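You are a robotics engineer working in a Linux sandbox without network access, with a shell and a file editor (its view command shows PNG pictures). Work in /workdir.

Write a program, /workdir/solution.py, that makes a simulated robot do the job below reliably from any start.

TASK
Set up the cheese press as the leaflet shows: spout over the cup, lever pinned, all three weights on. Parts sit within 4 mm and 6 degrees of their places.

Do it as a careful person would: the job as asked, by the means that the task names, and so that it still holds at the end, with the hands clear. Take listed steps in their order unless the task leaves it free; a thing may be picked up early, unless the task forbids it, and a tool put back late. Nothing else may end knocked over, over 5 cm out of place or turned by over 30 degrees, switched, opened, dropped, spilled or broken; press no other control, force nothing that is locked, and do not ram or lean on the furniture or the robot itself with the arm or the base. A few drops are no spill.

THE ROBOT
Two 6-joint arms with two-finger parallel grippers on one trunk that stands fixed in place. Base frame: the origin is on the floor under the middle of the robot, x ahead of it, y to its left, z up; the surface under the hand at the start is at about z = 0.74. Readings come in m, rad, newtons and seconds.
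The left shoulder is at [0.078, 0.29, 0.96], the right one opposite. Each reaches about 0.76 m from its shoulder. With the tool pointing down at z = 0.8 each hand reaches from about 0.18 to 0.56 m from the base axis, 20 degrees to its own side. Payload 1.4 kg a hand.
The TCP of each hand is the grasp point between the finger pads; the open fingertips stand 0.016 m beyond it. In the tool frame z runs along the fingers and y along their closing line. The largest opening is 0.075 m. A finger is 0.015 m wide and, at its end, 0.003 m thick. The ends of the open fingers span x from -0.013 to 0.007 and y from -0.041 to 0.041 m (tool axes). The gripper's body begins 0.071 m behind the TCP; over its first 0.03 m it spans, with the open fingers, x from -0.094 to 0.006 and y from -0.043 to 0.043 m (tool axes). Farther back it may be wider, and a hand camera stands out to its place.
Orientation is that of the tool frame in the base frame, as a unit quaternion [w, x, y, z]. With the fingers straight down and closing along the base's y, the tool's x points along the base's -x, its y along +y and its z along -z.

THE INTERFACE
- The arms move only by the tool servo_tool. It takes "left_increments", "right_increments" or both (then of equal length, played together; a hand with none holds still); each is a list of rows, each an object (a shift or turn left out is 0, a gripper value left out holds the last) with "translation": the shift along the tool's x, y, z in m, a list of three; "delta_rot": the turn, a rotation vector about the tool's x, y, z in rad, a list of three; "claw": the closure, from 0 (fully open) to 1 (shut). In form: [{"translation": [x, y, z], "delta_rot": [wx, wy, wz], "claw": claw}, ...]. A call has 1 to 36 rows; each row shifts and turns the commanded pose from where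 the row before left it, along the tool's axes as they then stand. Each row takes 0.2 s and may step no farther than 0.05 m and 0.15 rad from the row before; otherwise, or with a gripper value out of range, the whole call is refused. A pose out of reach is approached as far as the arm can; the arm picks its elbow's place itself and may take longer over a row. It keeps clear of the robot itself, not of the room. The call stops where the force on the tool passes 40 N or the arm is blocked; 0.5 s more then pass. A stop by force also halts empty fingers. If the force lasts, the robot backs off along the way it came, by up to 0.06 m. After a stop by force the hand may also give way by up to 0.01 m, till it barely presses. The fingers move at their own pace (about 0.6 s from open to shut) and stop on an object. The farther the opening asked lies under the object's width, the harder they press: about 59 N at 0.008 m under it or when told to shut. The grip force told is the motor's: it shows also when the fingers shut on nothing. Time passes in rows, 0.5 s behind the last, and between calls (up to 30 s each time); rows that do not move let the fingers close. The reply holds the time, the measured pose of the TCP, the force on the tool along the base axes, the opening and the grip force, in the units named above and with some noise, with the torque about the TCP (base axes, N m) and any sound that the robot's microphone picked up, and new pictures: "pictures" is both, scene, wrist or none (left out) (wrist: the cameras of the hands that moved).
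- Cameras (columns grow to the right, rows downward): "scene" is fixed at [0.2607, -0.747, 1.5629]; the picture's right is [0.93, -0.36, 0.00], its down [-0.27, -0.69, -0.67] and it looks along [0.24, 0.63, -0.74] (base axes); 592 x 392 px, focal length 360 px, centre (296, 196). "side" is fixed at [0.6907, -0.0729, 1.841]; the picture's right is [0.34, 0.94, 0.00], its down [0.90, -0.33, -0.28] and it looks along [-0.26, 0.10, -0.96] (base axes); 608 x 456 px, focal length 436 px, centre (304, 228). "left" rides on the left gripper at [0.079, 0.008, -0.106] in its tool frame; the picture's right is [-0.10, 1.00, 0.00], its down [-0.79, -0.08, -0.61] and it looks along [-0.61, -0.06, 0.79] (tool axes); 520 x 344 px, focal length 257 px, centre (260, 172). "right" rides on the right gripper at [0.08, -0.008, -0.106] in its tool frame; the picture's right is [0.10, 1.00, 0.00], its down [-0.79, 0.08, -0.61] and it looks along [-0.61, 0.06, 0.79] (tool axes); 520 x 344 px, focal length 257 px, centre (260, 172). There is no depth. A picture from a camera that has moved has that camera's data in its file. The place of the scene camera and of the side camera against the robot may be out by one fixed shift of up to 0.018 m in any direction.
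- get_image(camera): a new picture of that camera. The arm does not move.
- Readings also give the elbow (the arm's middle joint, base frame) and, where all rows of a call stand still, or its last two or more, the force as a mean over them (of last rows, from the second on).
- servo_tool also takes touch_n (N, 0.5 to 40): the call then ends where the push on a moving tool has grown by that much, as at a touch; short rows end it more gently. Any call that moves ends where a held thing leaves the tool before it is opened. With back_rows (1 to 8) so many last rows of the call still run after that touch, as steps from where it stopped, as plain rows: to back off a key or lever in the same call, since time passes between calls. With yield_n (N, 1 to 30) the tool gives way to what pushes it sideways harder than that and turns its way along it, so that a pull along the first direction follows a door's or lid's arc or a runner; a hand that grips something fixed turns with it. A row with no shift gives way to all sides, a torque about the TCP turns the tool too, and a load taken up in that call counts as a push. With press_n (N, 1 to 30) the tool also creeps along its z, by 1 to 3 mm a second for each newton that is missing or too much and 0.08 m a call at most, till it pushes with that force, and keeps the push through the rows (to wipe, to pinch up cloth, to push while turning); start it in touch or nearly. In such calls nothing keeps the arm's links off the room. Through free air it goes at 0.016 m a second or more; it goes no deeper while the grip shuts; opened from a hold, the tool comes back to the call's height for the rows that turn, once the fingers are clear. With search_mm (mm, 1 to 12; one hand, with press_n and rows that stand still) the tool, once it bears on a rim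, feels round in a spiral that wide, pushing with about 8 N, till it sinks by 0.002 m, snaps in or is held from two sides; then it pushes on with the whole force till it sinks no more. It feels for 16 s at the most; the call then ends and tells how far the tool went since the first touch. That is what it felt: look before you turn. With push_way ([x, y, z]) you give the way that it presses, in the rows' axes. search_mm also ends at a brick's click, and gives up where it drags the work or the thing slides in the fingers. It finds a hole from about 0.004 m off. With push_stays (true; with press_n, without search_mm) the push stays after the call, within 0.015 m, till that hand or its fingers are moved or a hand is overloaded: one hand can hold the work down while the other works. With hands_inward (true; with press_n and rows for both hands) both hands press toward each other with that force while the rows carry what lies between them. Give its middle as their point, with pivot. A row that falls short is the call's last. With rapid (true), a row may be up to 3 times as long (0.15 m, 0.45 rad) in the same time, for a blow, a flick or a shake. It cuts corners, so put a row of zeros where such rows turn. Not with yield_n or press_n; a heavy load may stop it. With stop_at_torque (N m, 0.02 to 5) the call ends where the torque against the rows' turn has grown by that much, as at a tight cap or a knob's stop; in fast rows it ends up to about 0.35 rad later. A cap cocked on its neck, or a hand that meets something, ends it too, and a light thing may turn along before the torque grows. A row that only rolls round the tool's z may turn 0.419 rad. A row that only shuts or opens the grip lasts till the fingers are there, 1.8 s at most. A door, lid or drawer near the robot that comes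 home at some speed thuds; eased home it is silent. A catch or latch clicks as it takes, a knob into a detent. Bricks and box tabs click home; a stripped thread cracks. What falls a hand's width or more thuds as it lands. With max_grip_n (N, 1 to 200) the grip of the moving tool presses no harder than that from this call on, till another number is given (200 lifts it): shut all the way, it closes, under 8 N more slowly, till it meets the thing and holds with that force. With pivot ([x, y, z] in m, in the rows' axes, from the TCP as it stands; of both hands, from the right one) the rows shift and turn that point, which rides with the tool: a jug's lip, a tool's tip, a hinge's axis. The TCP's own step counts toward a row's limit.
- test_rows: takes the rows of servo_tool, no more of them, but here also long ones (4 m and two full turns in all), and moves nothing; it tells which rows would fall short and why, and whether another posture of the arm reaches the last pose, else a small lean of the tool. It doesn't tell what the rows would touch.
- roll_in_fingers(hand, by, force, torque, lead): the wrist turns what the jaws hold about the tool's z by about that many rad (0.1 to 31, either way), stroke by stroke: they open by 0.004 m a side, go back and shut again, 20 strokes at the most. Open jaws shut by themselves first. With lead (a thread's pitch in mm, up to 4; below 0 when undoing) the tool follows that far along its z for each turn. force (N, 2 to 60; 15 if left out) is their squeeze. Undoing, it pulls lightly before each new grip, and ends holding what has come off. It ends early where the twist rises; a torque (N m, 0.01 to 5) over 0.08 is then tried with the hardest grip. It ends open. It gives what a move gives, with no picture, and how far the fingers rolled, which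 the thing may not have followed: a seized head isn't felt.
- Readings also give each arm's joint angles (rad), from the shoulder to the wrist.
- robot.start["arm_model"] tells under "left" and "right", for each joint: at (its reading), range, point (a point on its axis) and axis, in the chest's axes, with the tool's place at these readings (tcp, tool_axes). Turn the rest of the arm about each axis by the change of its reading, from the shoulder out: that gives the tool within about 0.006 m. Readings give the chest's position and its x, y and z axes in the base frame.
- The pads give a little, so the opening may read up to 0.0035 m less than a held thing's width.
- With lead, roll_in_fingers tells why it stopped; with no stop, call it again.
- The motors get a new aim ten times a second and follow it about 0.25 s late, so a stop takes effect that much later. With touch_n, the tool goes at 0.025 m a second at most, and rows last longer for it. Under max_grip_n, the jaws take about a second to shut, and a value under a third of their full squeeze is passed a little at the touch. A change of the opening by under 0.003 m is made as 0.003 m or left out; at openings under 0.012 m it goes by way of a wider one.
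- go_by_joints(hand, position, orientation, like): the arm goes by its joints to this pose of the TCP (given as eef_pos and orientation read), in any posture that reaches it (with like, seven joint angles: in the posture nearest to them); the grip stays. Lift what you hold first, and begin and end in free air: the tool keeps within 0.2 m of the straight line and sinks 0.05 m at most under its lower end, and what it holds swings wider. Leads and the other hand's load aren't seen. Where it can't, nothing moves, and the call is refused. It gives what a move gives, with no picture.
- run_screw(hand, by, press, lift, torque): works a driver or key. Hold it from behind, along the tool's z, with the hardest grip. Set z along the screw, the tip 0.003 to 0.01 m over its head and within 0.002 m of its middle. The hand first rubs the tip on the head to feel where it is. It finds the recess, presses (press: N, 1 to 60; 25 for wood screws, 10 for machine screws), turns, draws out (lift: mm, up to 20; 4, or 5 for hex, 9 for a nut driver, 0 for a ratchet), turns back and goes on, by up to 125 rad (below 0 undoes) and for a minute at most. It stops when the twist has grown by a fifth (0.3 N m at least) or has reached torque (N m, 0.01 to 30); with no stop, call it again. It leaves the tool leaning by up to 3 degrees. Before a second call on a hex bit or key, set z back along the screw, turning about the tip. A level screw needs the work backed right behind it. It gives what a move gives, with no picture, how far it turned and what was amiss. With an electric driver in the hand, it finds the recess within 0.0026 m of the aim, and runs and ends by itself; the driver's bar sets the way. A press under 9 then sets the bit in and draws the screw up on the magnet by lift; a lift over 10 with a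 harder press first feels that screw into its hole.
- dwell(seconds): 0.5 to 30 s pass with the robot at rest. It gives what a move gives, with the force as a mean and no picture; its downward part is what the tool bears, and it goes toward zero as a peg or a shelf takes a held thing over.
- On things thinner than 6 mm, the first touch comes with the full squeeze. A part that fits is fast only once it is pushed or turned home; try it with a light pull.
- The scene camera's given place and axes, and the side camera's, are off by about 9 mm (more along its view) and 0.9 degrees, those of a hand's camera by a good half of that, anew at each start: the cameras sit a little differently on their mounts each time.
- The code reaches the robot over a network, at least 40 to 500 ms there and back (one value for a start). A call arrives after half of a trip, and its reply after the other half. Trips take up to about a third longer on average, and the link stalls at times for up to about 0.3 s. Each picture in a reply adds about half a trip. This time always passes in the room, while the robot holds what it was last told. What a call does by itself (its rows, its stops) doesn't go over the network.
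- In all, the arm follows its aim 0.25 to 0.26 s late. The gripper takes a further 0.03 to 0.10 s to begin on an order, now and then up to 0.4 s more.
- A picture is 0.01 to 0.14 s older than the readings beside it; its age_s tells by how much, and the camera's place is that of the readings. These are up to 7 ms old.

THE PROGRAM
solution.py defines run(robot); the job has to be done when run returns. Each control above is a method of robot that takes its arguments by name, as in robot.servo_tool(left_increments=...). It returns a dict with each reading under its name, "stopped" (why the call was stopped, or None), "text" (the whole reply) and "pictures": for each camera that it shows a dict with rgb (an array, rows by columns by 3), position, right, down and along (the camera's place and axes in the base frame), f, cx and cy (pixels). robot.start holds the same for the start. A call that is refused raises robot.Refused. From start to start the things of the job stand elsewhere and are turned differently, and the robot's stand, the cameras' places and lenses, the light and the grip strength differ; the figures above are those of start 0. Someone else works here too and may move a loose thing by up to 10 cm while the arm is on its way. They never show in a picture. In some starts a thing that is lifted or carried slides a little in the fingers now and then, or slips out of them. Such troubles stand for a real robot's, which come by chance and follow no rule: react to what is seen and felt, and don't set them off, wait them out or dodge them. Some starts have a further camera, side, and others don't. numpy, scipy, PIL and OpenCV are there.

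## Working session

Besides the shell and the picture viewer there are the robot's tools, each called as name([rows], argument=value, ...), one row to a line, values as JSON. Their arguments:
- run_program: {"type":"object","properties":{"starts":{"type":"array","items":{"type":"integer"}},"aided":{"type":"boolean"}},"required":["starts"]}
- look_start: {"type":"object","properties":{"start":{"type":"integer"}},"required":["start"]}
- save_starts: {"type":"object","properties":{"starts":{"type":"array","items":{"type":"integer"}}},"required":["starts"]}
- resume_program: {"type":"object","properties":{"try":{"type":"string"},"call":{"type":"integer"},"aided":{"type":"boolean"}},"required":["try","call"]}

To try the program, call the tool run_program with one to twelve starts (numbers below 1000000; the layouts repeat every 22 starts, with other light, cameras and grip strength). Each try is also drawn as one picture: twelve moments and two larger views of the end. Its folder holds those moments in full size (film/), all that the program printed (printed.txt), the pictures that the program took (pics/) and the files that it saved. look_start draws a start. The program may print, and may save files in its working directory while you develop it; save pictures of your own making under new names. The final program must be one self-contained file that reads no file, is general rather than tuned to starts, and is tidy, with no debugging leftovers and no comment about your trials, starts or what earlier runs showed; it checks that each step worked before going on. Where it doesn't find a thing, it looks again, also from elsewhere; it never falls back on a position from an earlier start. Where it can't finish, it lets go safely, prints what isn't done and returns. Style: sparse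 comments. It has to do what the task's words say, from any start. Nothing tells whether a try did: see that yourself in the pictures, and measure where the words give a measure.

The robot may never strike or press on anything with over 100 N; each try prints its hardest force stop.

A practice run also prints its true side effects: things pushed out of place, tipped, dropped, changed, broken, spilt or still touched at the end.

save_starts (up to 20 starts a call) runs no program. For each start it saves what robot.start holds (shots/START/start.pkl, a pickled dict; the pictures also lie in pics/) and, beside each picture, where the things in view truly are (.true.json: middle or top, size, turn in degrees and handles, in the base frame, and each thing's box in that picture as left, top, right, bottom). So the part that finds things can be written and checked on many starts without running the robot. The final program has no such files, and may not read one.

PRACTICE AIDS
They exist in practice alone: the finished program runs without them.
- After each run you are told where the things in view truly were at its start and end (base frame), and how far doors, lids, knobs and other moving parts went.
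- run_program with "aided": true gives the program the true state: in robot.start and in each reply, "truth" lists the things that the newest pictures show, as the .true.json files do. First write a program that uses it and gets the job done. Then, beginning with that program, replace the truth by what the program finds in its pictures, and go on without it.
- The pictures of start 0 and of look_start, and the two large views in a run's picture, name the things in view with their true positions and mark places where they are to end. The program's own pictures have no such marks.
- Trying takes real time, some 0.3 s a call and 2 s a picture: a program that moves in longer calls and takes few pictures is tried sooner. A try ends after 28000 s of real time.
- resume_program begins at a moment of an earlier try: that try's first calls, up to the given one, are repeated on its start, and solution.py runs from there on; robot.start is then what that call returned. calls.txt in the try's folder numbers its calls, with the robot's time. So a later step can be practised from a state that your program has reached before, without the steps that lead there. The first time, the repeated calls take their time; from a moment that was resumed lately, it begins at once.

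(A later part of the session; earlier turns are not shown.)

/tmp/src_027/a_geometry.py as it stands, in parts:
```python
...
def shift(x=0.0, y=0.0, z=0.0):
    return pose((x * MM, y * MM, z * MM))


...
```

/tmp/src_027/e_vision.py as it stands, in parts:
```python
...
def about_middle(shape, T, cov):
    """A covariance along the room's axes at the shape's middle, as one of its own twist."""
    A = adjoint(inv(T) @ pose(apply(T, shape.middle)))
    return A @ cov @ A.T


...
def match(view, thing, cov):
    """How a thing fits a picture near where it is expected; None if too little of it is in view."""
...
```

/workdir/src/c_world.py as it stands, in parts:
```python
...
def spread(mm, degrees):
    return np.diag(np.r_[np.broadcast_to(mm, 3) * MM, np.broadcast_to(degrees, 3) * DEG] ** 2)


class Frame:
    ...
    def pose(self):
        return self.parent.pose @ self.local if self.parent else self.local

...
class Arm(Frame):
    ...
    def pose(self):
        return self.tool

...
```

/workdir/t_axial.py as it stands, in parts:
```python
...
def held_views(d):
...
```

View /workdir/v/m.png

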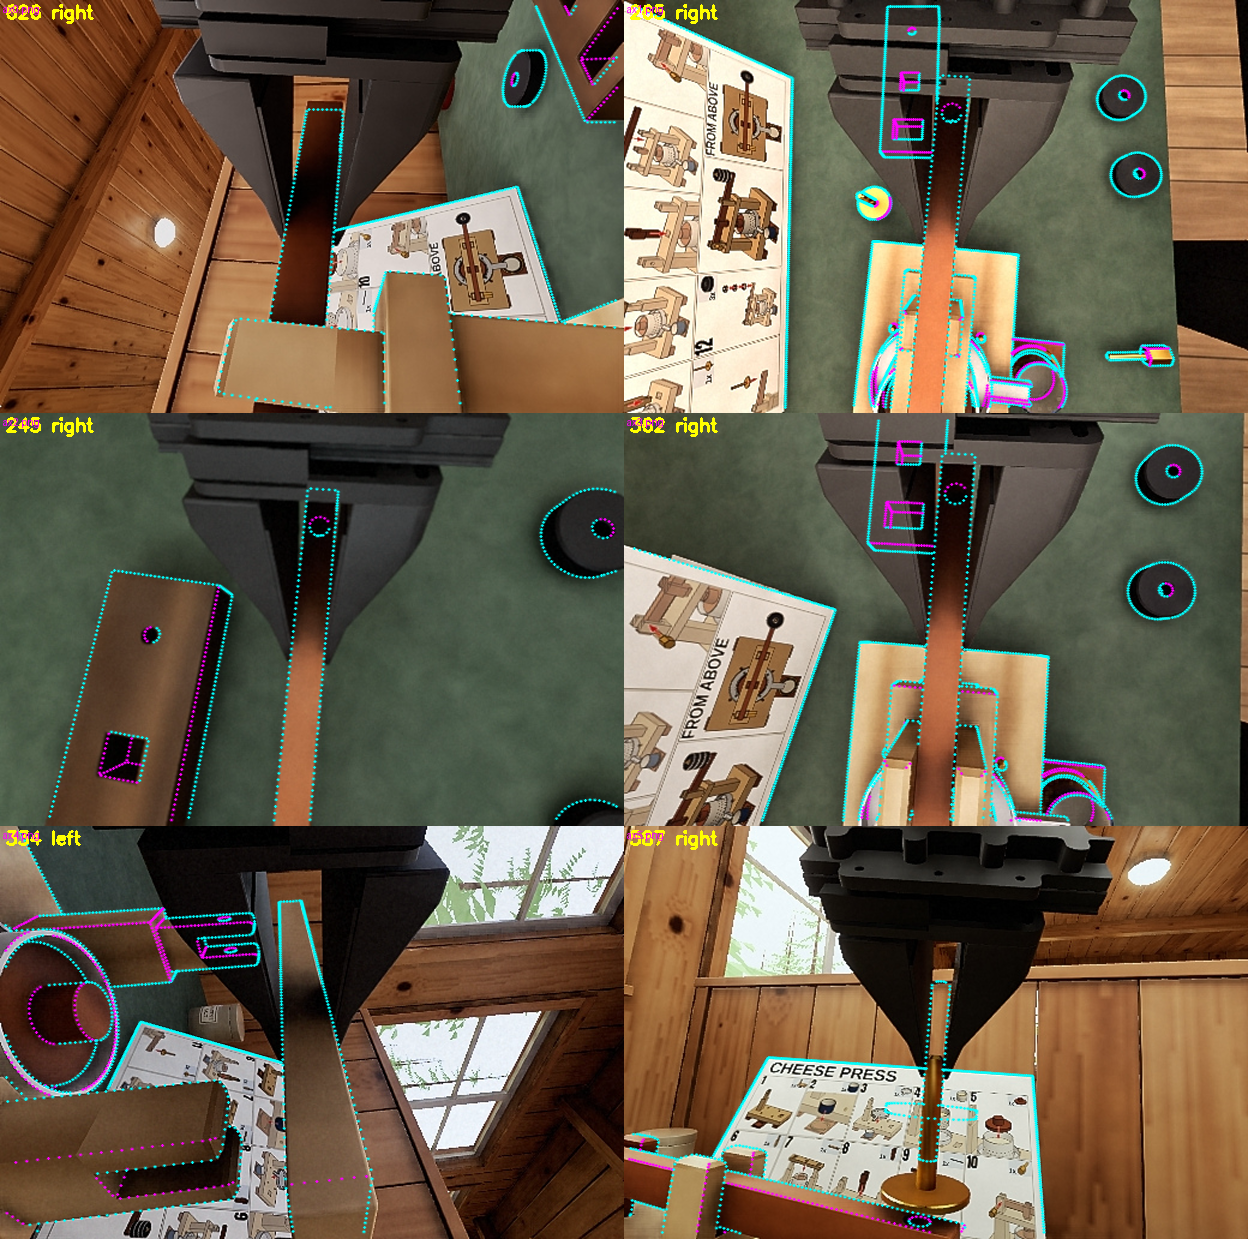

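```bash
cd /workdir && cat > t_down.py <<'E'
from t_axial import *
import time
for d in sys.argv[1:]:
    count=0
    for v,t,own in held_views(d):
        if t.kind not in ('post','plunger','spindle') or t.pose[2,2]<.8: continue
        count+=1
        cov=about_middle(t.shape,t.pose,spread(.4,.2))
        best=match(v,t,cov)
        if not best: continue
        t0=time.process_time()
        local=t.local; res=[]
        for s in np.arange(6,40,4):
            t.local=local@shift(z=-s)
            m=match(v,t,cov+spread((.5,.5,2),.4))
            res.append((m.share if m else 0,s))
        t.local=local
        sh,s=max(res)
        if sh>best.share+.0 and sh>.5: print(d,v.call,t.name,'own' if own else 'spot','s %.1f share %.2f -> %.2f gain %.2f  %.2fs'%(s,best.share,sh,sh-best.share,time.process_time()-t0),flush=True)
    print('#',d,count,flush=True)
E
export OMP_NUM_THREADS=1 OPENBLAS_NUM_THREADS=1; A=$(ls -d runs/01[6-9]* runs/02[0-8]* | while read d; do [ -f $d/log.pkl ] && basename $d; done); (python t_down.py $(echo "$A" | awk 'NR%2') > /tmp/ax1.txt 2>&1 &) ; timeout 560 python t_down.py $(echo "$A" | awk 'NR%2==0') > /tmp/ax2.txt 2>&1; sleep 10; cat /tmp/ax1.txt /tmp/ax2.txt | grep -v '^#' | sort; grep -c '^#' /tmp/ax1.txt /tmp/ax2.txt; cat /tmp/ax?.txt | awk '/^#/{s+=$3}END{print s}'
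```

```text
016_start111 183 post own s 10.0 share 0.80 -> 0.81 gain 0.01  0.34s
016_start111 184 post spot s 6.0 share 0.83 -> 0.83 gain 0.00  0.31s
016_start111 201 post spot s 6.0 share 0.77 -> 0.78 gain 0.01  0.32s
016_start111 207 post own s 6.0 share 0.81 -> 0.82 gain 0.01  0.34s
016_start111 208 post spot s 10.0 share 0.80 -> 0.82 gain 0.01  0.31s
016_start111 216 post own s 6.0 share 0.75 -> 0.75 gain 0.00  0.37s
016_start111 217 post spot s 6.0 share 0.81 -> 0.83 gain 0.02  0.31s
016_start111 230 post spot s 6.0 share 0.76 -> 0.78 gain 0.02  0.37s
016_start111 295 plunger own s 10.0 share 0.94 -> 0.95 gain 0.01  0.32s
016_start111 297 plunger own s 6.0 share 0.95 -> 0.95 gain 0.01  0.34s
016_start111 309 plunger own s 6.0 share 0.78 -> 0.80 gain 0.01  0.33s
016_start111 323 plunger own s 10.0 share 0.92 -> 0.93 gain 0.01  0.32s
016_start111 325 plunger own s 6.0 share 0.91 -> 0.91 gain 0.00  0.32s
016_start111 327 plunger own s 6.0 share 0.91 -> 0.91 gain 0.01  0.33s
016_start111 341 plunger own s 10.0 share 0.78 -> 0.80 gain 0.02  0.35s
016_start111 357 plunger own s 6.0 share 0.90 -> 0.90 gain 0.01  0.36s
016_start111 359 plunger own s 6.0 share 0.94 -> 0.95 gain 0.00  0.34s
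016_start111 362 plunger own s 6.0 share 0.94 -> 0.96 gain 0.01  0.36s
016_start111 371 plunger own s 6.0 share 0.79 -> 0.82 gain 0.03  0.35s
016_start111 384 plunger own s 6.0 share 0.78 -> 0.79 gain 0.01  0.32s
016_start111 398 plunger own s 6.0 share 0.87 -> 0.88 gain 0.01  0.35s
016_start116 261 post own s 10.0 share 0.67 -> 0.68 gain 0.00  0.41s
016_start116 280 post own s 6.0 share 0.74 -> 0.75 gain 0.01  0.39s
016_start116 286 post spot s 10.0 share 0.85 -> 0.86 gain 0.01  0.31s
016_start116 299 post own s 6.0 share 0.66 -> 0.66 gain 0.00  0.36s
016_start116 300 post spot s 6.0 share 0.76 -> 0.82 gain 0.06  0.29s
016_start116 369 plunger own s 6.0 share 0.87 -> 0.87 gain 0.00  0.32s
016_start116 371 plunger own s 10.0 share 0.88 -> 0.89 gain 0.01  0.32s
016_start116 373 plunger own s 6.0 share 0.84 -> 0.84 gain 0.00  0.31s
016_start116 386 plunger own s 6.0 share 0.68 -> 0.70 gain 0.02  0.36s
016_start116 529 spindle own s 6.0 share 0.67 -> 0.68 gain 0.00  0.38s
016_start116 531 spindle own s 6.0 share 0.81 -> 0.81 gain 0.00  0.35s
016_start116 534 spindle own s 6.0 share 0.81 -> 0.82 gain 0.01  0.35s
016_start116 547 spindle spot s 6.0 share 0.77 -> 0.77 gain 0.01  0.25s
016_start118 171 post own s 6.0 share 0.80 -> 0.80 gain 0.00  0.32s
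016_start118 192 post own s 6.0 share 0.78 -> 0.81 gain 0.03  0.32s
016_start118 193 post spot s 6.0 share 0.78 -> 0.78 gain 0.00  0.27s
016_start118 244 plunger own s 6.0 share 0.93 -> 0.94 gain 0.01  0.28s
016_start118 246 plunger own s 6.0 share 0.90 -> 0.92 gain 0.02  0.30s
016_start118 248 plunger own s 10.0 share 0.93 -> 0.94 gain 0.01  0.30s
016_start118 274 plunger own s 6.0 share 0.94 -> 0.96 gain 0.01  0.31s
016_start118 276 plunger own s 6.0 share 0.87 -> 0.87 gain 0.01  0.30s
016_start118 278 plunger own s 6.0 share 0.95 -> 0.97 gain 0.02  0.30s
016_start118 290 plunger own s 6.0 share 0.92 -> 0.94 gain 0.02  0.31s
016_start118 389 spindle own s 6.0 share 0.70 -> 0.71 gain 0.01  0.26s
016_start118 394 spindle own s 10.0 share 0.74 -> 0.74 gain 0.00  0.27s
016_start118 395 spindle spot s 10.0 share 0.75 -> 0.75 gain 0.00  0.25s
016_start118 405 spindle spot s 6.0 share 0.75 -> 0.76 gain 0.01  0.24s
016_start119 177 post own s 6.0 share 0.74 -> 0.74 gain 0.00  0.35s
016_start119 179 post own s 10.0 share 0.73 -> 0.74 gain 0.00  0.36s
016_start119 182 post own s 6.0 share 0.78 -> 0.78 gain 0.00  0.37s
016_start119 193 post own s 10.0 share 0.78 -> 0.78 gain 0.00  0.37s
016_start119 194 post spot s 14.0 share 0.59 -> 0.64 gain 0.05  0.29s
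016_start119 247 plunger own s 6.0 share 0.89 -> 0.90 gain 0.01  0.33s
016_start119 249 plunger own s 10.0 share 0.87 -> 0.87 gain 0.00  0.33s
016_start125 52 spindle own s 6.0 share 0.77 -> 0.78 gain 0.00  0.30s
016_start128 272 post own s 6.0 share 0.78 -> 0.79 gain 0.00  0.29s
016_start128 301 post own s 6.0 share 0.79 -> 0.80 gain 0.01  0.31s
016_start128 366 plunger own s 10.0 share 0.86 -> 0.88 gain 0.02  0.25s
016_start128 386 plunger own s 6.0 share 0.87 -> 0.88 gain 0.01  0.26s
016_start128 390 plunger own s 6.0 share 0.82 -> 0.83 gain 0.00  0.30s
016_start128 401 plunger own s 6.0 share 0.83 -> 0.85 gain 0.02  0.30s
016_start128 552 spindle own s 10.0 share 0.71 -> 0.72 gain 0.01  0.24s
016_start128 554 spindle own s 6.0 share 0.69 -> 0.71 gain 0.02  0.25s
016_start128 570 spindle spot s 6.0 share 0.91 -> 0.91 gain 0.00  0.23s
016_start130 172 post own s 10.0 share 0.72 -> 0.75 gain 0.02  0.35s
016_start130 176 post own s 6.0 share 0.70 -> 0.70 gain 0.00  0.33s
016_start130 177 post spot s 6.0 share 0.74 -> 0.78 gain 0.04  0.27s
016_start130 188 post own s 10.0 share 0.77 -> 0.78 gain 0.01  0.33s
016_start130 189 post spot s 6.0 share 0.77 -> 0.84 gain 0.07  0.26s
016_start130 256 plunger own s 6.0 share 0.91 -> 0.92 gain 0.01  0.29s
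016_start130 258 plunger own s 10.0 share 0.92 -> 0.93 gain 0.00  0.29s
016_start130 260 plunger own s 10.0 share 0.95 -> 0.95 gain 0.00  0.30s
016_start130 271 plunger own s 10.0 share 0.84 -> 0.89 gain 0.05  0.32s
016_start130 462 spindle own s 6.0 share 0.70 -> 0.70 gain 0.00  0.32s
016_start130 464 spindle own s 10.0 share 0.79 -> 0.80 gain 0.00  0.29s
016_start130 468 spindle spot s 34.0 share 0.69 -> 0.72 gain 0.03  0.25s
016_start130 479 spindle own s 10.0 share 0.80 -> 0.80 gain 0.00  0.30s
016_start130 480 spindle spot s 6.0 share 0.75 -> 0.77 gain 0.02  0.25s
017_start113 178 post own s 6.0 share 0.78 -> 0.79 gain 0.01  0.25s
017_start113 184 post spot s 6.0 share 0.81 -> 0.81 gain 0.00  0.29s
017_start113 245 plunger own s 10.0 share 0.83 -> 0.89 gain 0.07  0.25s
017_start113 247 plunger own s 10.0 share 0.84 -> 0.86 gain 0.03  0.25s
017_start113 249 plunger own s 10.0 share 0.81 -> 0.84 gain 0.03  0.25s
017_start113 259 plunger own s 10.0 share 0.62 -> 0.66 gain 0.03  0.25s
017_start113 373 spindle own s 10.0 share 0.80 -> 0.80 gain 0.01  0.26s
017_start113 375 spindle own s 6.0 share 0.74 -> 0.75 gain 0.00  0.26s
017_start113 378 spindle own s 10.0 share 0.75 -> 0.75 gain 0.00  0.26s
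017_start113 379 spindle spot s 6.0 share 0.76 -> 0.76 gain 0.00  0.25s
017_start113 388 spindle own s 6.0 share 0.69 -> 0.69 gain 0.01  0.28s
017_start115 161 post own s 6.0 share 0.83 -> 0.83 gain 0.00  0.29s
017_start115 167 post spot s 6.0 share 0.78 -> 0.78 gain 0.00  0.26s
017_start115 230 plunger own s 10.0 share 0.90 -> 0.90 gain 0.00  0.32s
017_start115 232 plunger own s 6.0 share 0.91 -> 0.91 gain 0.00  0.31s
017_start115 245 plunger own s 6.0 share 0.66 -> 0.70 gain 0.03  0.31s
017_start115 383 spindle own s 6.0 share 0.65 -> 0.65 gain 0.00  0.25s
017_start115 386 spindle own s 10.0 share 0.66 -> 0.66 gain 0.00  0.26s
017_start115 387 spindle spot s 10.0 share 0.66 -> 0.66 gain 0.01  0.25s
017_start117 166 post own s 10.0 share 0.83 -> 0.83 gain 0.00  0.28s
017_start117 168 post own s 6.0 share 0.76 -> 0.76 gain 0.01  0.29s
017_start117 171 post own s 6.0 share 0.79 -> 0.80 gain 0.01  0.30s
017_start117 244 plunger own s 6.0 share 0.96 -> 0.96 gain 0.00  0.35s
017_start117 246 plunger own s 6.0 share 0.95 -> 0.95 gain 0.00  0.30s
017_start117 258 plunger own s 6.0 share 0.88 -> 0.89 gain 0.01  0.31s
017_start120 170 post spot s 6.0 share 0.71 -> 0.74 gain 0.03  0.28s
017_start120 180 post own s 6.0 share 0.80 -> 0.80 gain 0.01  0.32s
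017_start120 249 plunger own s 6.0 share 0.85 -> 0.85 gain 0.01  0.25s
017_start120 266 plunger own s 6.0 share 0.89 -> 0.90 gain 0.00  0.28s
017_start120 268 plunger own s 6.0 share 0.93 -> 0.93 gain 0.00  0.30s
017_start120 270 plunger own s 6.0 share 0.94 -> 0.95 gain 0.02  0.30s
017_start120 281 plunger own s 6.0 share 0.85 -> 0.85 gain 0.00  0.31s
017_start120 431 spindle own s 10.0 share 0.53 -> 0.54 gain 0.01  0.33s
017_start120 436 spindle own s 6.0 share 0.81 -> 0.81 gain 0.00  0.29s
017_start120 437 spindle spot s 6.0 share 0.72 -> 0.73 gain 0.00  0.26s
017_start120 445 spindle own s 6.0 share 0.81 -> 0.81 gain 0.00  0.30s
017_start121 154 post own s 6.0 share 0.85 -> 0.85 gain 0.00  0.35s
017_start121 160 post spot s 10.0 share 0.71 -> 0.76 gain 0.05  0.29s
017_start124 173 post spot s 6.0 share 0.81 -> 0.81 gain 0.00  0.28s
017_start124 184 post spot s 6.0 share 0.69 -> 0.71 gain 0.02  0.29s
017_start124 246 plunger own s 6.0 share 0.81 -> 0.82 gain 0.01  0.28s
017_start124 264 plunger own s 6.0 share 0.90 -> 0.90 gain 0.00  0.30s
017_start124 266 plunger own s 6.0 share 0.93 -> 0.94 gain 0.01  0.30s
017_start124 269 plunger own s 10.0 share 0.87 -> 0.88 gain 0.01  0.29s
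017_start124 297 plunger own s 10.0 share 0.75 -> 0.75 gain 0.00  0.31s
017_start124 305 plunger own s 6.0 share 0.93 -> 0.94 gain 0.01  0.30s
017_start124 306 plunger spot s 6.0 share 0.66 -> 0.69 gain 0.03  0.22s
017_start124 317 plunger own s 6.0 share 0.69 -> 0.70 gain 0.01  0.31s
017_start124 468 spindle own s 6.0 share 0.68 -> 0.69 gain 0.00  0.30s
017_start124 470 spindle own s 6.0 share 0.76 -> 0.78 gain 0.02  0.25s
017_start124 474 spindle own s 6.0 share 0.75 -> 0.76 gain 0.01  0.24s
017_start124 484 spindle own s 6.0 share 0.71 -> 0.71 gain 0.00  0.27s
017_start124 485 spindle spot s 6.0 share 0.76 -> 0.78 gain 0.02  0.27s
017_start127 160 post spot s 10.0 share 0.80 -> 0.80 gain 0.00  0.32s
017_start127 172 post own s 6.0 share 0.79 -> 0.79 gain 0.00  0.34s
017_start127 173 post spot s 10.0 share 0.81 -> 0.82 gain 0.01  0.31s
017_start127 228 plunger own s 6.0 share 0.89 -> 0.89 gain 0.00  0.25s
017_start127 247 plunger own s 10.0 share 0.80 -> 0.85 gain 0.05  0.31s
017_start127 250 plunger own s 10.0 share 0.81 -> 0.84 gain 0.04  0.32s
017_start127 393 spindle own s 6.0 share 0.72 -> 0.72 gain 0.01  0.32s
017_start127 395 spindle own s 6.0 share 0.85 -> 0.87 gain 0.02  0.30s
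017_start127 398 spindle own s 6.0 share 0.80 -> 0.80 gain 0.00  0.31s
017_start127 399 spindle spot s 6.0 share 0.77 -> 0.77 gain 0.00  0.26s
017_start127 409 spindle own s 10.0 share 0.76 -> 0.76 gain 0.00  0.31s
017_start129 158 post own s 6.0 share 0.59 -> 0.60 gain 0.01  0.36s
017_start129 173 post spot s 6.0 share 0.58 -> 0.63 gain 0.05  0.20s
017_start129 226 plunger own s 6.0 share 0.86 -> 0.87 gain 0.01  0.32s
017_start129 228 plunger own s 10.0 share 0.78 -> 0.79 gain 0.01  0.33s
017_start129 230 plunger own s 6.0 share 0.76 -> 0.77 gain 0.01  0.33s
017_start129 240 plunger own s 6.0 share 0.66 -> 0.67 gain 0.00  0.35s
017_start129 368 spindle own s 6.0 share 0.60 -> 0.60 gain 0.01  0.40s
017_start129 370 spindle own s 6.0 share 0.62 -> 0.63 gain 0.01  0.33s
017_start129 373 spindle own s 6.0 share 0.64 -> 0.64 gain 0.00  0.33s
017_start129 387 spindle own s 6.0 share 0.69 -> 0.70 gain 0.01  0.34s
017_start131 181 post own s 6.0 share 0.82 -> 0.83 gain 0.01  0.33s
017_start131 182 post spot s 14.0 share 0.84 -> 0.86 gain 0.01  0.08s
017_start131 243 plunger own s 6.0 share 0.81 -> 0.83 gain 0.02  0.28s
017_start131 383 spindle own s 6.0 share 0.70 -> 0.71 gain 0.01  0.33s
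017_start131 385 spindle own s 6.0 share 0.69 -> 0.69 gain 0.00  0.27s
017_start131 389 spindle own s 6.0 share 0.70 -> 0.71 gain 0.01  0.28s
017_start131 398 spindle own s 6.0 share 0.61 -> 0.61 gain 0.01  0.28s
018_start132 181 post spot s 6.0 share 0.77 -> 0.82 gain 0.04  0.29s
018_start132 233 plunger own s 10.0 share 0.95 -> 0.95 gain 0.00  0.30s
018_start132 235 plunger own s 6.0 share 0.94 -> 0.94 gain 0.01  0.30s
018_start132 237 plunger own s 10.0 share 0.92 -> 0.92 gain 0.00  0.29s
018_start132 250 plunger own s 6.0 share 0.85 -> 0.86 gain 0.01  0.31s
018_start132 391 spindle spot s 6.0 share 0.62 -> 0.64 gain 0.02  0.25s
018_start132 403 spindle spot s 10.0 share 0.71 -> 0.74 gain 0.04  0.24s
018_start133 158 post own s 10.0 share 0.62 -> 0.70 gain 0.08  0.32s
018_start133 162 post own s 10.0 share 0.60 -> 0.69 gain 0.09  0.31s
018_start133 163 post spot s 10.0 share 0.80 -> 0.81 gain 0.01  0.29s
018_start133 171 post own s 10.0 share 0.69 -> 0.73 gain 0.04  0.32s
018_start133 172 post spot s 10.0 share 0.77 -> 0.78 gain 0.01  0.28s
018_start133 236 plunger own s 10.0 share 0.86 -> 0.86 gain 0.00  0.32s
018_start133 238 plunger own s 10.0 share 0.91 -> 0.92 gain 0.01  0.31s
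018_start133 240 plunger own s 10.0 share 0.95 -> 0.95 gain 0.00  0.30s
018_start133 251 plunger own s 6.0 share 0.82 -> 0.83 gain 0.01  0.32s
018_start133 380 spindle own s 10.0 share 0.70 -> 0.72 gain 0.02  0.33s
018_start133 382 spindle own s 6.0 share 0.76 -> 0.77 gain 0.01  0.28s
018_start133 385 spindle own s 6.0 share 0.72 -> 0.72 gain 0.00  0.30s
018_start133 395 spindle own s 10.0 share 0.69 -> 0.70 gain 0.01  0.28s
018_start133 396 spindle spot s 6.0 share 0.74 -> 0.74 gain 0.01  0.25s
018_start134 188 post own s 10.0 share 0.72 -> 0.73 gain 0.01  0.32s
018_start134 192 post spot s 10.0 share 0.78 -> 0.79 gain 0.01  0.18s
018_start134 202 post own s 6.0 share 0.86 -> 0.88 gain 0.01  0.31s
018_start134 203 post spot s 34.0 share 0.86 -> 0.87 gain 0.01  0.08s
018_start134 270 plunger own s 6.0 share 0.87 -> 0.90 gain 0.03  0.32s
018_start134 281 plunger own s 6.0 share 0.88 -> 0.89 gain 0.00  0.32s
018_start134 407 spindle own s 10.0 share 0.70 -> 0.70 gain 0.00  0.28s
018_start134 409 spindle own s 10.0 share 0.68 -> 0.70 gain 0.01  0.29s
018_start134 413 spindle spot s 6.0 share 0.54 -> 0.56 gain 0.01  0.21s
018_start134 426 spindle own s 6.0 share 0.73 -> 0.76 gain 0.03  0.30s
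018_start136 155 post own s 6.0 share 0.85 -> 0.85 gain 0.00  0.32s
018_start136 157 post own s 10.0 share 0.86 -> 0.86 gain 0.00  0.30s
018_start136 169 post own s 6.0 share 0.83 -> 0.85 gain 0.01  0.31s
018_start136 246 plunger own s 6.0 share 0.78 -> 0.78 gain 0.01  0.32s
018_start136 434 spindle own s 10.0 share 0.61 -> 0.61 gain 0.01  0.36s
018_start136 437 spindle own s 6.0 share 0.65 -> 0.66 gain 0.01  0.32s
018_start136 446 spindle own s 10.0 share 0.75 -> 0.75 gain 0.00  0.31s
018_start138 177 post own s 6.0 share 0.72 -> 0.73 gain 0.01  0.33s
018_start138 179 post own s 6.0 share 0.62 -> 0.63 gain 0.01  0.33s
018_start138 182 post own s 10.0 share 0.63 -> 0.63 gain 0.00  0.34s
018_start138 183 post spot s 10.0 share 0.81 -> 0.83 gain 0.02  0.29s
018_start138 196 post own s 10.0 share 0.68 -> 0.69 gain 0.01  0.34s
018_start138 197 post spot s 10.0 share 0.75 -> 0.77 gain 0.02  0.31s
018_start138 266 plunger own s 10.0 share 0.91 -> 0.91 gain 0.00  0.29s
018_start138 268 plunger own s 10.0 share 0.90 -> 0.91 gain 0.01  0.30s
018_start138 271 plunger own s 6.0 share 0.90 -> 0.91 gain 0.01  0.31s
018_start138 281 plunger own s 6.0 share 0.77 -> 0.78 gain 0.01  0.31s
018_start138 434 spindle own s 6.0 share 0.52 -> 0.52 gain 0.00  0.31s
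018_start138 436 spindle own s 6.0 share 0.75 -> 0.77 gain 0.01  0.29s
018_start138 439 spindle own s 6.0 share 0.76 -> 0.76 gain 0.00  0.30s
018_start139 153 post own s 6.0 share 0.66 -> 0.67 gain 0.01  0.30s
018_start139 157 post spot s 6.0 share 0.81 -> 0.84 gain 0.03  0.29s
< truncated lines 214-544 >
... post spot s 6.0 share 0.65 -> 0.67 gain 0.01  0.28s
023_start210 235 plunger own s 10.0 share 0.86 -> 0.88 gain 0.02  0.27s
023_start210 237 plunger own s 10.0 share 0.85 -> 0.86 gain 0.01  0.24s
023_start210 252 plunger own s 10.0 share 0.90 -> 0.91 gain 0.01  0.27s
023_start210 254 plunger own s 6.0 share 0.92 -> 0.92 gain 0.01  0.31s
023_start210 256 plunger own s 6.0 share 0.90 -> 0.91 gain 0.01  0.30s
023_start210 270 plunger own s 6.0 share 0.80 -> 0.83 gain 0.03  0.30s
023_start210 389 spindle own s 10.0 share 0.76 -> 0.76 gain 0.00  0.29s
023_start210 428 spindle spot s 10.0 share 0.64 -> 0.65 gain 0.01  0.26s
023_start211 121 plunger own s 6.0 share 0.81 -> 0.82 gain 0.00  0.30s
023_start211 139 spindle own s 6.0 share 0.54 -> 0.59 gain 0.04  0.31s
023_start211 141 spindle spot s 6.0 share 0.76 -> 0.76 gain 0.00  0.23s
023_start211 291 post own s 6.0 share 0.79 -> 0.79 gain 0.00  0.34s
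023_start211 294 post own s 6.0 share 0.84 -> 0.84 gain 0.00  0.32s
023_start211 305 post spot s 18.0 share 0.77 -> 0.91 gain 0.14  0.08s
023_start211 377 plunger own s 10.0 share 0.90 -> 0.90 gain 0.01  0.29s
023_start211 379 plunger own s 6.0 share 0.88 -> 0.89 gain 0.01  0.30s
023_start211 391 plunger own s 6.0 share 0.75 -> 0.77 gain 0.02  0.29s
023_start211 550 spindle own s 10.0 share 0.68 -> 0.68 gain 0.00  0.30s
023_start211 553 spindle own s 6.0 share 0.67 -> 0.67 gain 0.00  0.29s
023_start211 554 spindle spot s 6.0 share 0.74 -> 0.74 gain 0.01  0.23s
023_start211 564 spindle spot s 10.0 share 0.70 -> 0.72 gain 0.02  0.24s
023_start212 169 post own s 6.0 share 0.76 -> 0.76 gain 0.00  0.31s
023_start212 223 plunger own s 10.0 share 0.86 -> 0.86 gain 0.00  0.25s
023_start212 247 plunger own s 6.0 share 0.83 -> 0.83 gain 0.00  0.30s
023_start212 417 spindle own s 10.0 share 0.69 -> 0.70 gain 0.01  0.25s
023_start212 419 spindle own s 6.0 share 0.75 -> 0.75 gain 0.00  0.25s
023_start212 422 spindle own s 6.0 share 0.75 -> 0.75 gain 0.00  0.25s
023_start212 423 spindle spot s 6.0 share 0.71 -> 0.73 gain 0.02  0.24s
023_start213 203 post own s 6.0 share 0.87 -> 0.87 gain 0.00  0.31s
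023_start213 204 post spot s 6.0 share 0.73 -> 0.74 gain 0.01  0.22s
023_start213 281 plunger own s 6.0 share 0.92 -> 0.93 gain 0.00  0.31s
023_start213 283 plunger own s 6.0 share 0.89 -> 0.89 gain 0.00  0.29s
023_start213 299 plunger own s 6.0 share 0.79 -> 0.80 gain 0.02  0.33s
023_start213 453 spindle own s 6.0 share 0.76 -> 0.76 gain 0.00  0.29s
023_start213 456 spindle own s 10.0 share 0.79 -> 0.79 gain 0.01  0.30s
023_start213 467 spindle own s 10.0 share 0.87 -> 0.88 gain 0.01  0.31s
023_start213 56 spindle own s 6.0 share 0.72 -> 0.76 gain 0.04  0.27s
023_start214 191 post own s 6.0 share 0.80 -> 0.84 gain 0.03  0.24s
023_start214 213 post own s 6.0 share 0.90 -> 0.90 gain 0.00  0.30s
023_start214 214 post spot s 6.0 share 0.85 -> 0.85 gain 0.01  0.27s
023_start214 331 plunger own s 10.0 share 0.88 -> 0.89 gain 0.01  0.24s
023_start214 333 plunger own s 10.0 share 0.87 -> 0.87 gain 0.01  0.25s
023_start214 352 plunger own s 10.0 share 0.92 -> 0.93 gain 0.00  0.28s
023_start214 357 plunger own s 6.0 share 0.90 -> 0.91 gain 0.01  0.29s
023_start214 537 spindle spot s 6.0 share 0.80 -> 0.80 gain 0.00  0.24s
023_start215 153 post own s 10.0 share 0.68 -> 0.70 gain 0.01  0.30s
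023_start215 157 post spot s 6.0 share 0.79 -> 0.81 gain 0.02  0.30s
023_start215 169 post spot s 6.0 share 0.79 -> 0.79 gain 0.00  0.34s
023_start215 237 plunger own s 6.0 share 0.86 -> 0.88 gain 0.01  0.22s
023_start215 239 plunger own s 10.0 share 0.88 -> 0.88 gain 0.00  0.22s
023_start215 259 plunger own s 6.0 share 0.95 -> 0.95 gain 0.00  0.29s
023_start215 261 plunger own s 6.0 share 0.90 -> 0.91 gain 0.00  0.33s
023_start215 294 plunger own s 10.0 share 0.92 -> 0.94 gain 0.01  0.32s
023_start215 306 plunger own s 6.0 share 0.87 -> 0.88 gain 0.01  0.31s
023_start215 440 spindle own s 10.0 share 0.71 -> 0.72 gain 0.01  0.26s
023_start215 442 spindle own s 6.0 share 0.75 -> 0.78 gain 0.03  0.25s
023_start215 445 spindle own s 6.0 share 0.73 -> 0.74 gain 0.01  0.25s
023_start215 446 spindle spot s 6.0 share 0.76 -> 0.76 gain 0.00  0.25s
023_start216 189 post spot s 6.0 share 0.68 -> 0.72 gain 0.04  0.28s
023_start216 198 post own s 6.0 share 0.68 -> 0.71 gain 0.03  0.31s
023_start216 275 plunger own s 6.0 share 0.95 -> 0.95 gain 0.00  0.23s
023_start216 291 plunger own s 6.0 share 0.85 -> 0.85 gain 0.00  0.27s
023_start216 293 plunger own s 6.0 share 0.88 -> 0.89 gain 0.01  0.30s
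023_start216 296 plunger own s 6.0 share 0.87 -> 0.88 gain 0.01  0.31s
023_start216 309 plunger own s 6.0 share 0.85 -> 0.86 gain 0.01  0.31s
023_start216 460 spindle own s 6.0 share 0.75 -> 0.76 gain 0.01  0.23s
023_start216 466 spindle own s 6.0 share 0.79 -> 0.79 gain 0.00  0.24s
023_start216 467 spindle spot s 6.0 share 0.74 -> 0.74 gain 0.00  0.23s
023_start216 479 spindle spot s 6.0 share 0.67 -> 0.74 gain 0.07  0.24s
023_start217 199 post own s 6.0 share 0.85 -> 0.86 gain 0.00  0.32s
023_start217 201 post own s 6.0 share 0.73 -> 0.73 gain 0.00  0.33s
023_start217 206 post own s 6.0 share 0.75 -> 0.76 gain 0.01  0.34s
023_start217 207 post spot s 6.0 share 0.82 -> 0.82 gain 0.00  0.31s
023_start217 219 post own s 6.0 share 0.77 -> 0.78 gain 0.01  0.33s
023_start217 220 post spot s 6.0 share 0.81 -> 0.81 gain 0.01  0.30s
023_start217 276 plunger own s 6.0 share 0.82 -> 0.83 gain 0.01  0.26s
023_start217 278 plunger own s 6.0 share 0.83 -> 0.84 gain 0.01  0.27s
023_start217 291 plunger own s 6.0 share 0.81 -> 0.81 gain 0.01  0.29s
023_start217 419 spindle own s 6.0 share 0.67 -> 0.69 gain 0.02  0.34s
023_start217 421 spindle own s 6.0 share 0.72 -> 0.74 gain 0.01  0.31s
023_start217 424 spindle own s 6.0 share 0.69 -> 0.69 gain 0.01  0.31s
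023_start217 425 spindle spot s 6.0 share 0.66 -> 0.66 gain 0.00  0.26s
023_start217 433 spindle own s 10.0 share 0.89 -> 0.89 gain 0.00  0.31s
023_start217 434 spindle spot s 6.0 share 0.67 -> 0.68 gain 0.01  0.25s
023_start218 155 post own s 10.0 share 0.76 -> 0.76 gain 0.00  0.30s
023_start218 171 post own s 10.0 share 0.78 -> 0.78 gain 0.00  0.31s
023_start218 174 post own s 10.0 share 0.80 -> 0.80 gain 0.00  0.30s
023_start218 175 post spot s 10.0 share 0.82 -> 0.83 gain 0.01  0.28s
023_start218 188 post spot s 6.0 share 0.72 -> 0.73 gain 0.01  0.28s
023_start218 263 plunger own s 6.0 share 0.91 -> 0.91 gain 0.00  0.29s
023_start218 275 plunger own s 6.0 share 0.78 -> 0.80 gain 0.03  0.29s
023_start218 401 spindle own s 10.0 share 0.61 -> 0.65 gain 0.04  0.25s
024_start219 197 post own s 6.0 share 0.77 -> 0.77 gain 0.01  0.30s
024_start219 201 post spot s 6.0 share 0.73 -> 0.73 gain 0.00  0.26s
024_start219 282 plunger own s 6.0 share 0.82 -> 0.83 gain 0.02  0.24s
024_start219 284 plunger own s 10.0 share 0.81 -> 0.82 gain 0.02  0.25s
024_start219 286 plunger own s 10.0 share 0.81 -> 0.82 gain 0.01  0.26s
024_start219 420 spindle own s 10.0 share 0.76 -> 0.77 gain 0.00  0.25s
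024_start219 424 spindle spot s 6.0 share 0.70 -> 0.71 gain 0.01  0.27s
024_start220 154 post spot s 6.0 share 0.78 -> 0.83 gain 0.05  0.24s
024_start220 229 plunger own s 6.0 share 0.90 -> 0.91 gain 0.00  0.28s
024_start220 381 spindle own s 6.0 share 0.74 -> 0.75 gain 0.00  0.23s
024_start220 385 spindle spot s 6.0 share 0.70 -> 0.71 gain 0.01  0.25s
024_start220 397 spindle spot s 6.0 share 0.82 -> 0.82 gain 0.00  0.25s
024_start221 172 post spot s 6.0 share 0.68 -> 0.71 gain 0.03  0.29s
024_start221 184 post spot s 6.0 share 0.71 -> 0.71 gain 0.01  0.28s
024_start221 252 plunger own s 6.0 share 0.90 -> 0.90 gain 0.00  0.29s
024_start221 254 plunger own s 6.0 share 0.92 -> 0.92 gain 0.00  0.30s
024_start221 256 plunger own s 6.0 share 0.94 -> 0.94 gain 0.00  0.30s
024_start221 268 plunger own s 6.0 share 0.83 -> 0.84 gain 0.01  0.30s
024_start221 396 spindle own s 10.0 share 0.75 -> 0.77 gain 0.01  0.25s
024_start221 398 spindle own s 10.0 share 0.74 -> 0.74 gain 0.00  0.26s
024_start221 401 spindle own s 6.0 share 0.72 -> 0.73 gain 0.01  0.25s
024_start221 402 spindle spot s 6.0 share 0.78 -> 0.78 gain 0.01  0.26s
024_start221 411 spindle own s 6.0 share 0.68 -> 0.68 gain 0.00  0.28s
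024_start223 170 post own s 6.0 share 0.74 -> 0.74 gain 0.00  0.30s
024_start223 173 post own s 10.0 share 0.72 -> 0.73 gain 0.00  0.30s
024_start223 174 post spot s 6.0 share 0.79 -> 0.80 gain 0.00  0.26s
024_start223 237 plunger own s 10.0 share 0.88 -> 0.89 gain 0.02  0.27s
024_start223 239 plunger own s 10.0 share 0.83 -> 0.86 gain 0.02  0.28s
024_start223 242 plunger own s 6.0 share 0.85 -> 0.86 gain 0.01  0.28s
024_start223 253 plunger own s 10.0 share 0.72 -> 0.76 gain 0.04  0.27s
024_start223 375 spindle own s 10.0 share 0.64 -> 0.68 gain 0.04  0.29s
024_start223 377 spindle own s 6.0 share 0.70 -> 0.73 gain 0.02  0.28s
024_start223 389 spindle own s 6.0 share 0.83 -> 0.83 gain 0.00  0.32s
024_start224 183 post own s 6.0 share 0.84 -> 0.86 gain 0.02  0.29s
024_start224 186 post own s 6.0 share 0.90 -> 0.91 gain 0.02  0.29s
024_start224 187 post spot s 6.0 share 0.79 -> 0.80 gain 0.01  0.26s
024_start224 196 post own s 10.0 share 0.83 -> 0.84 gain 0.01  0.30s
024_start224 197 post spot s 6.0 share 0.78 -> 0.80 gain 0.02  0.25s
024_start224 276 plunger own s 10.0 share 0.83 -> 0.85 gain 0.01  0.30s
024_start224 278 plunger own s 6.0 share 0.88 -> 0.89 gain 0.01  0.30s
024_start224 280 plunger own s 6.0 share 0.80 -> 0.82 gain 0.02  0.30s
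024_start224 305 plunger own s 6.0 share 0.90 -> 0.90 gain 0.00  0.31s
024_start224 474 spindle own s 6.0 share 0.68 -> 0.68 gain 0.00  0.31s
024_start224 475 spindle spot s 6.0 share 0.80 -> 0.81 gain 0.00  0.30s
024_start225 163 post own s 6.0 share 0.87 -> 0.87 gain 0.00  0.33s
024_start225 164 post spot s 6.0 share 0.79 -> 0.79 gain 0.01  0.30s
024_start225 174 post spot s 6.0 share 0.86 -> 0.86 gain 0.01  0.24s
024_start225 226 plunger own s 10.0 share 0.81 -> 0.82 gain 0.01  0.33s
024_start225 255 plunger own s 6.0 share 0.73 -> 0.75 gain 0.02  0.33s
024_start225 385 spindle own s 14.0 share 0.68 -> 0.70 gain 0.02  0.28s
024_start225 387 spindle own s 10.0 share 0.73 -> 0.73 gain 0.01  0.26s
024_start225 391 spindle spot s 6.0 share 0.66 -> 0.67 gain 0.01  0.28s
024_start225 402 spindle own s 10.0 share 0.64 -> 0.64 gain 0.00  0.28s
024_start225 403 spindle spot s 6.0 share 0.76 -> 0.76 gain 0.00  0.28s
024_start226 174 post own s 6.0 share 0.76 -> 0.77 gain 0.00  0.38s
024_start226 177 post own s 10.0 share 0.73 -> 0.73 gain 0.00  0.34s
024_start226 178 post spot s 6.0 share 0.74 -> 0.75 gain 0.00  0.36s
024_start226 249 plunger own s 6.0 share 0.89 -> 0.90 gain 0.02  0.29s
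024_start226 266 plunger own s 6.0 share 0.91 -> 0.91 gain 0.00  0.29s
024_start226 413 spindle own s 6.0 share 0.84 -> 0.84 gain 0.00  0.28s
024_start226 416 spindle own s 6.0 share 0.82 -> 0.83 gain 0.01  0.29s
024_start226 427 spindle own s 6.0 share 0.85 -> 0.86 gain 0.01  0.31s
024_start227 171 post spot s 6.0 share 0.71 -> 0.75 gain 0.04  0.32s
024_start227 182 post own s 6.0 share 0.79 -> 0.80 gain 0.01  0.33s
024_start227 255 plunger own s 10.0 share 0.89 -> 0.90 gain 0.01  0.32s
024_start227 454 spindle spot s 10.0 share 0.85 -> 0.86 gain 0.01  0.29s
024_start228 167 post own s 10.0 share 0.83 -> 0.83 gain 0.00  0.30s
024_start228 170 post own s 6.0 share 0.81 -> 0.82 gain 0.00  0.28s
024_start228 171 post spot s 6.0 share 0.69 -> 0.70 gain 0.01  0.37s
024_start228 181 post own s 6.0 share 0.78 -> 0.78 gain 0.00  0.28s
024_start228 182 post spot s 6.0 share 0.61 -> 0.63 gain 0.02  0.39s
024_start228 187 post own s 6.0 share 0.77 -> 0.78 gain 0.00  0.28s
024_start228 245 plunger own s 6.0 share 0.90 -> 0.90 gain 0.00  0.30s
024_start228 249 plunger own s 10.0 share 0.95 -> 0.95 gain 0.00  0.32s
024_start228 259 plunger own s 10.0 share 0.89 -> 0.90 gain 0.01  0.34s
024_start228 386 spindle own s 6.0 share 0.77 -> 0.77 gain 0.00  0.25s
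024_start228 402 spindle own s 10.0 share 0.75 -> 0.75 gain 0.01  0.27s
024_start228 403 spindle spot s 6.0 share 0.64 -> 0.70 gain 0.06  0.17s
026_start222 267 post own s 6.0 share 0.89 -> 0.90 gain 0.01  0.32s
026_start222 270 post own s 6.0 share 0.91 -> 0.91 gain 0.00  0.32s
026_start222 271 post spot s 6.0 share 0.72 -> 0.73 gain 0.01  0.28s
026_start222 281 post own s 6.0 share 0.89 -> 0.89 gain 0.00  0.31s
026_start222 282 post spot s 10.0 share 0.69 -> 0.70 gain 0.02  0.28s
026_start222 377 plunger own s 6.0 share 0.94 -> 0.94 gain 0.00  0.30s
026_start222 381 plunger own s 6.0 share 0.93 -> 0.93 gain 0.01  0.31s
026_start222 392 plunger own s 6.0 share 0.83 -> 0.84 gain 0.01  0.32s
026_start222 405 plunger own s 6.0 share 0.94 -> 0.95 gain 0.01  0.31s
026_start222 417 plunger own s 6.0 share 0.89 -> 0.89 gain 0.00  0.30s
026_start222 585 spindle own s 26.0 share 0.56 -> 0.62 gain 0.06  0.31s
026_start222 587 spindle own s 26.0 share 0.46 -> 0.67 gain 0.21  0.30s
026_start222 593 spindle spot s 6.0 share 0.55 -> 0.57 gain 0.03  0.26s
026_start222 606 spindle own s 6.0 share 0.79 -> 0.81 gain 0.02  0.27s
026_start222 607 spindle spot s 6.0 share 0.66 -> 0.69 gain 0.03  0.25s
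026_start224 213 post own s 6.0 share 0.90 -> 0.90 gain 0.00  0.30s
026_start224 219 post own s 6.0 share 0.89 -> 0.89 gain 0.00  0.31s
026_start224 220 post spot s 10.0 share 0.76 -> 0.77 gain 0.01  0.29s
026_start224 230 post own s 10.0 share 0.79 -> 0.90 gain 0.11  0.33s
026_start224 231 post spot s 6.0 share 0.73 -> 0.75 gain 0.01  0.29s
026_start224 313 plunger own s 10.0 share 0.90 -> 0.90 gain 0.00  0.30s
026_start224 315 plunger own s 6.0 share 0.92 -> 0.93 gain 0.01  0.31s
026_start224 317 plunger own s 6.0 share 0.94 -> 0.94 gain 0.01  0.30s
026_start224 328 plunger own s 6.0 share 0.84 -> 0.84 gain 0.00  0.30s
026_start224 333 plunger own s 6.0 share 0.82 -> 0.83 gain 0.01  0.31s
028_start233 132 plunger own s 10.0 share 0.76 -> 0.77 gain 0.02  0.31s
028_start233 134 plunger own s 6.0 share 0.72 -> 0.75 gain 0.04  0.30s
028_start233 343 post own s 18.0 share 0.73 -> 0.89 gain 0.16  0.29s
028_start233 345 post own s 26.0 share 0.64 -> 0.80 gain 0.16  0.30s
028_start233 352 post own s 30.0 share 0.63 -> 0.87 gain 0.24  0.31s
028_start233 366 post own s 26.0 share 0.67 -> 0.87 gain 0.20  0.31s
028_start233 373 post own s 18.0 share 0.63 -> 0.84 gain 0.21  0.29s
028_start233 394 post own s 14.0 share 0.76 -> 0.92 gain 0.15  0.30s
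028_start233 396 post own s 18.0 share 0.69 -> 0.81 gain 0.12  0.31s
028_start233 400 post own s 14.0 share 0.71 -> 0.84 gain 0.13  0.31s
028_start233 401 post spot s 10.0 share 0.66 -> 0.67 gain 0.01  0.28s
028_start233 413 post own s 6.0 share 0.81 -> 0.82 gain 0.00  0.32s
028_start233 414 post spot s 6.0 share 0.67 -> 0.67 gain 0.00  0.28s
028_start233 480 plunger own s 6.0 share 0.85 -> 0.85 gain 0.01  0.29s
028_start233 484 plunger own s 6.0 share 0.93 -> 0.93 gain 0.00  0.29s
028_start233 494 plunger own s 6.0 share 0.80 -> 0.82 gain 0.02  0.30s
/tmp/ax1.txt:42
/tmp/ax2.txt:42
1256
```

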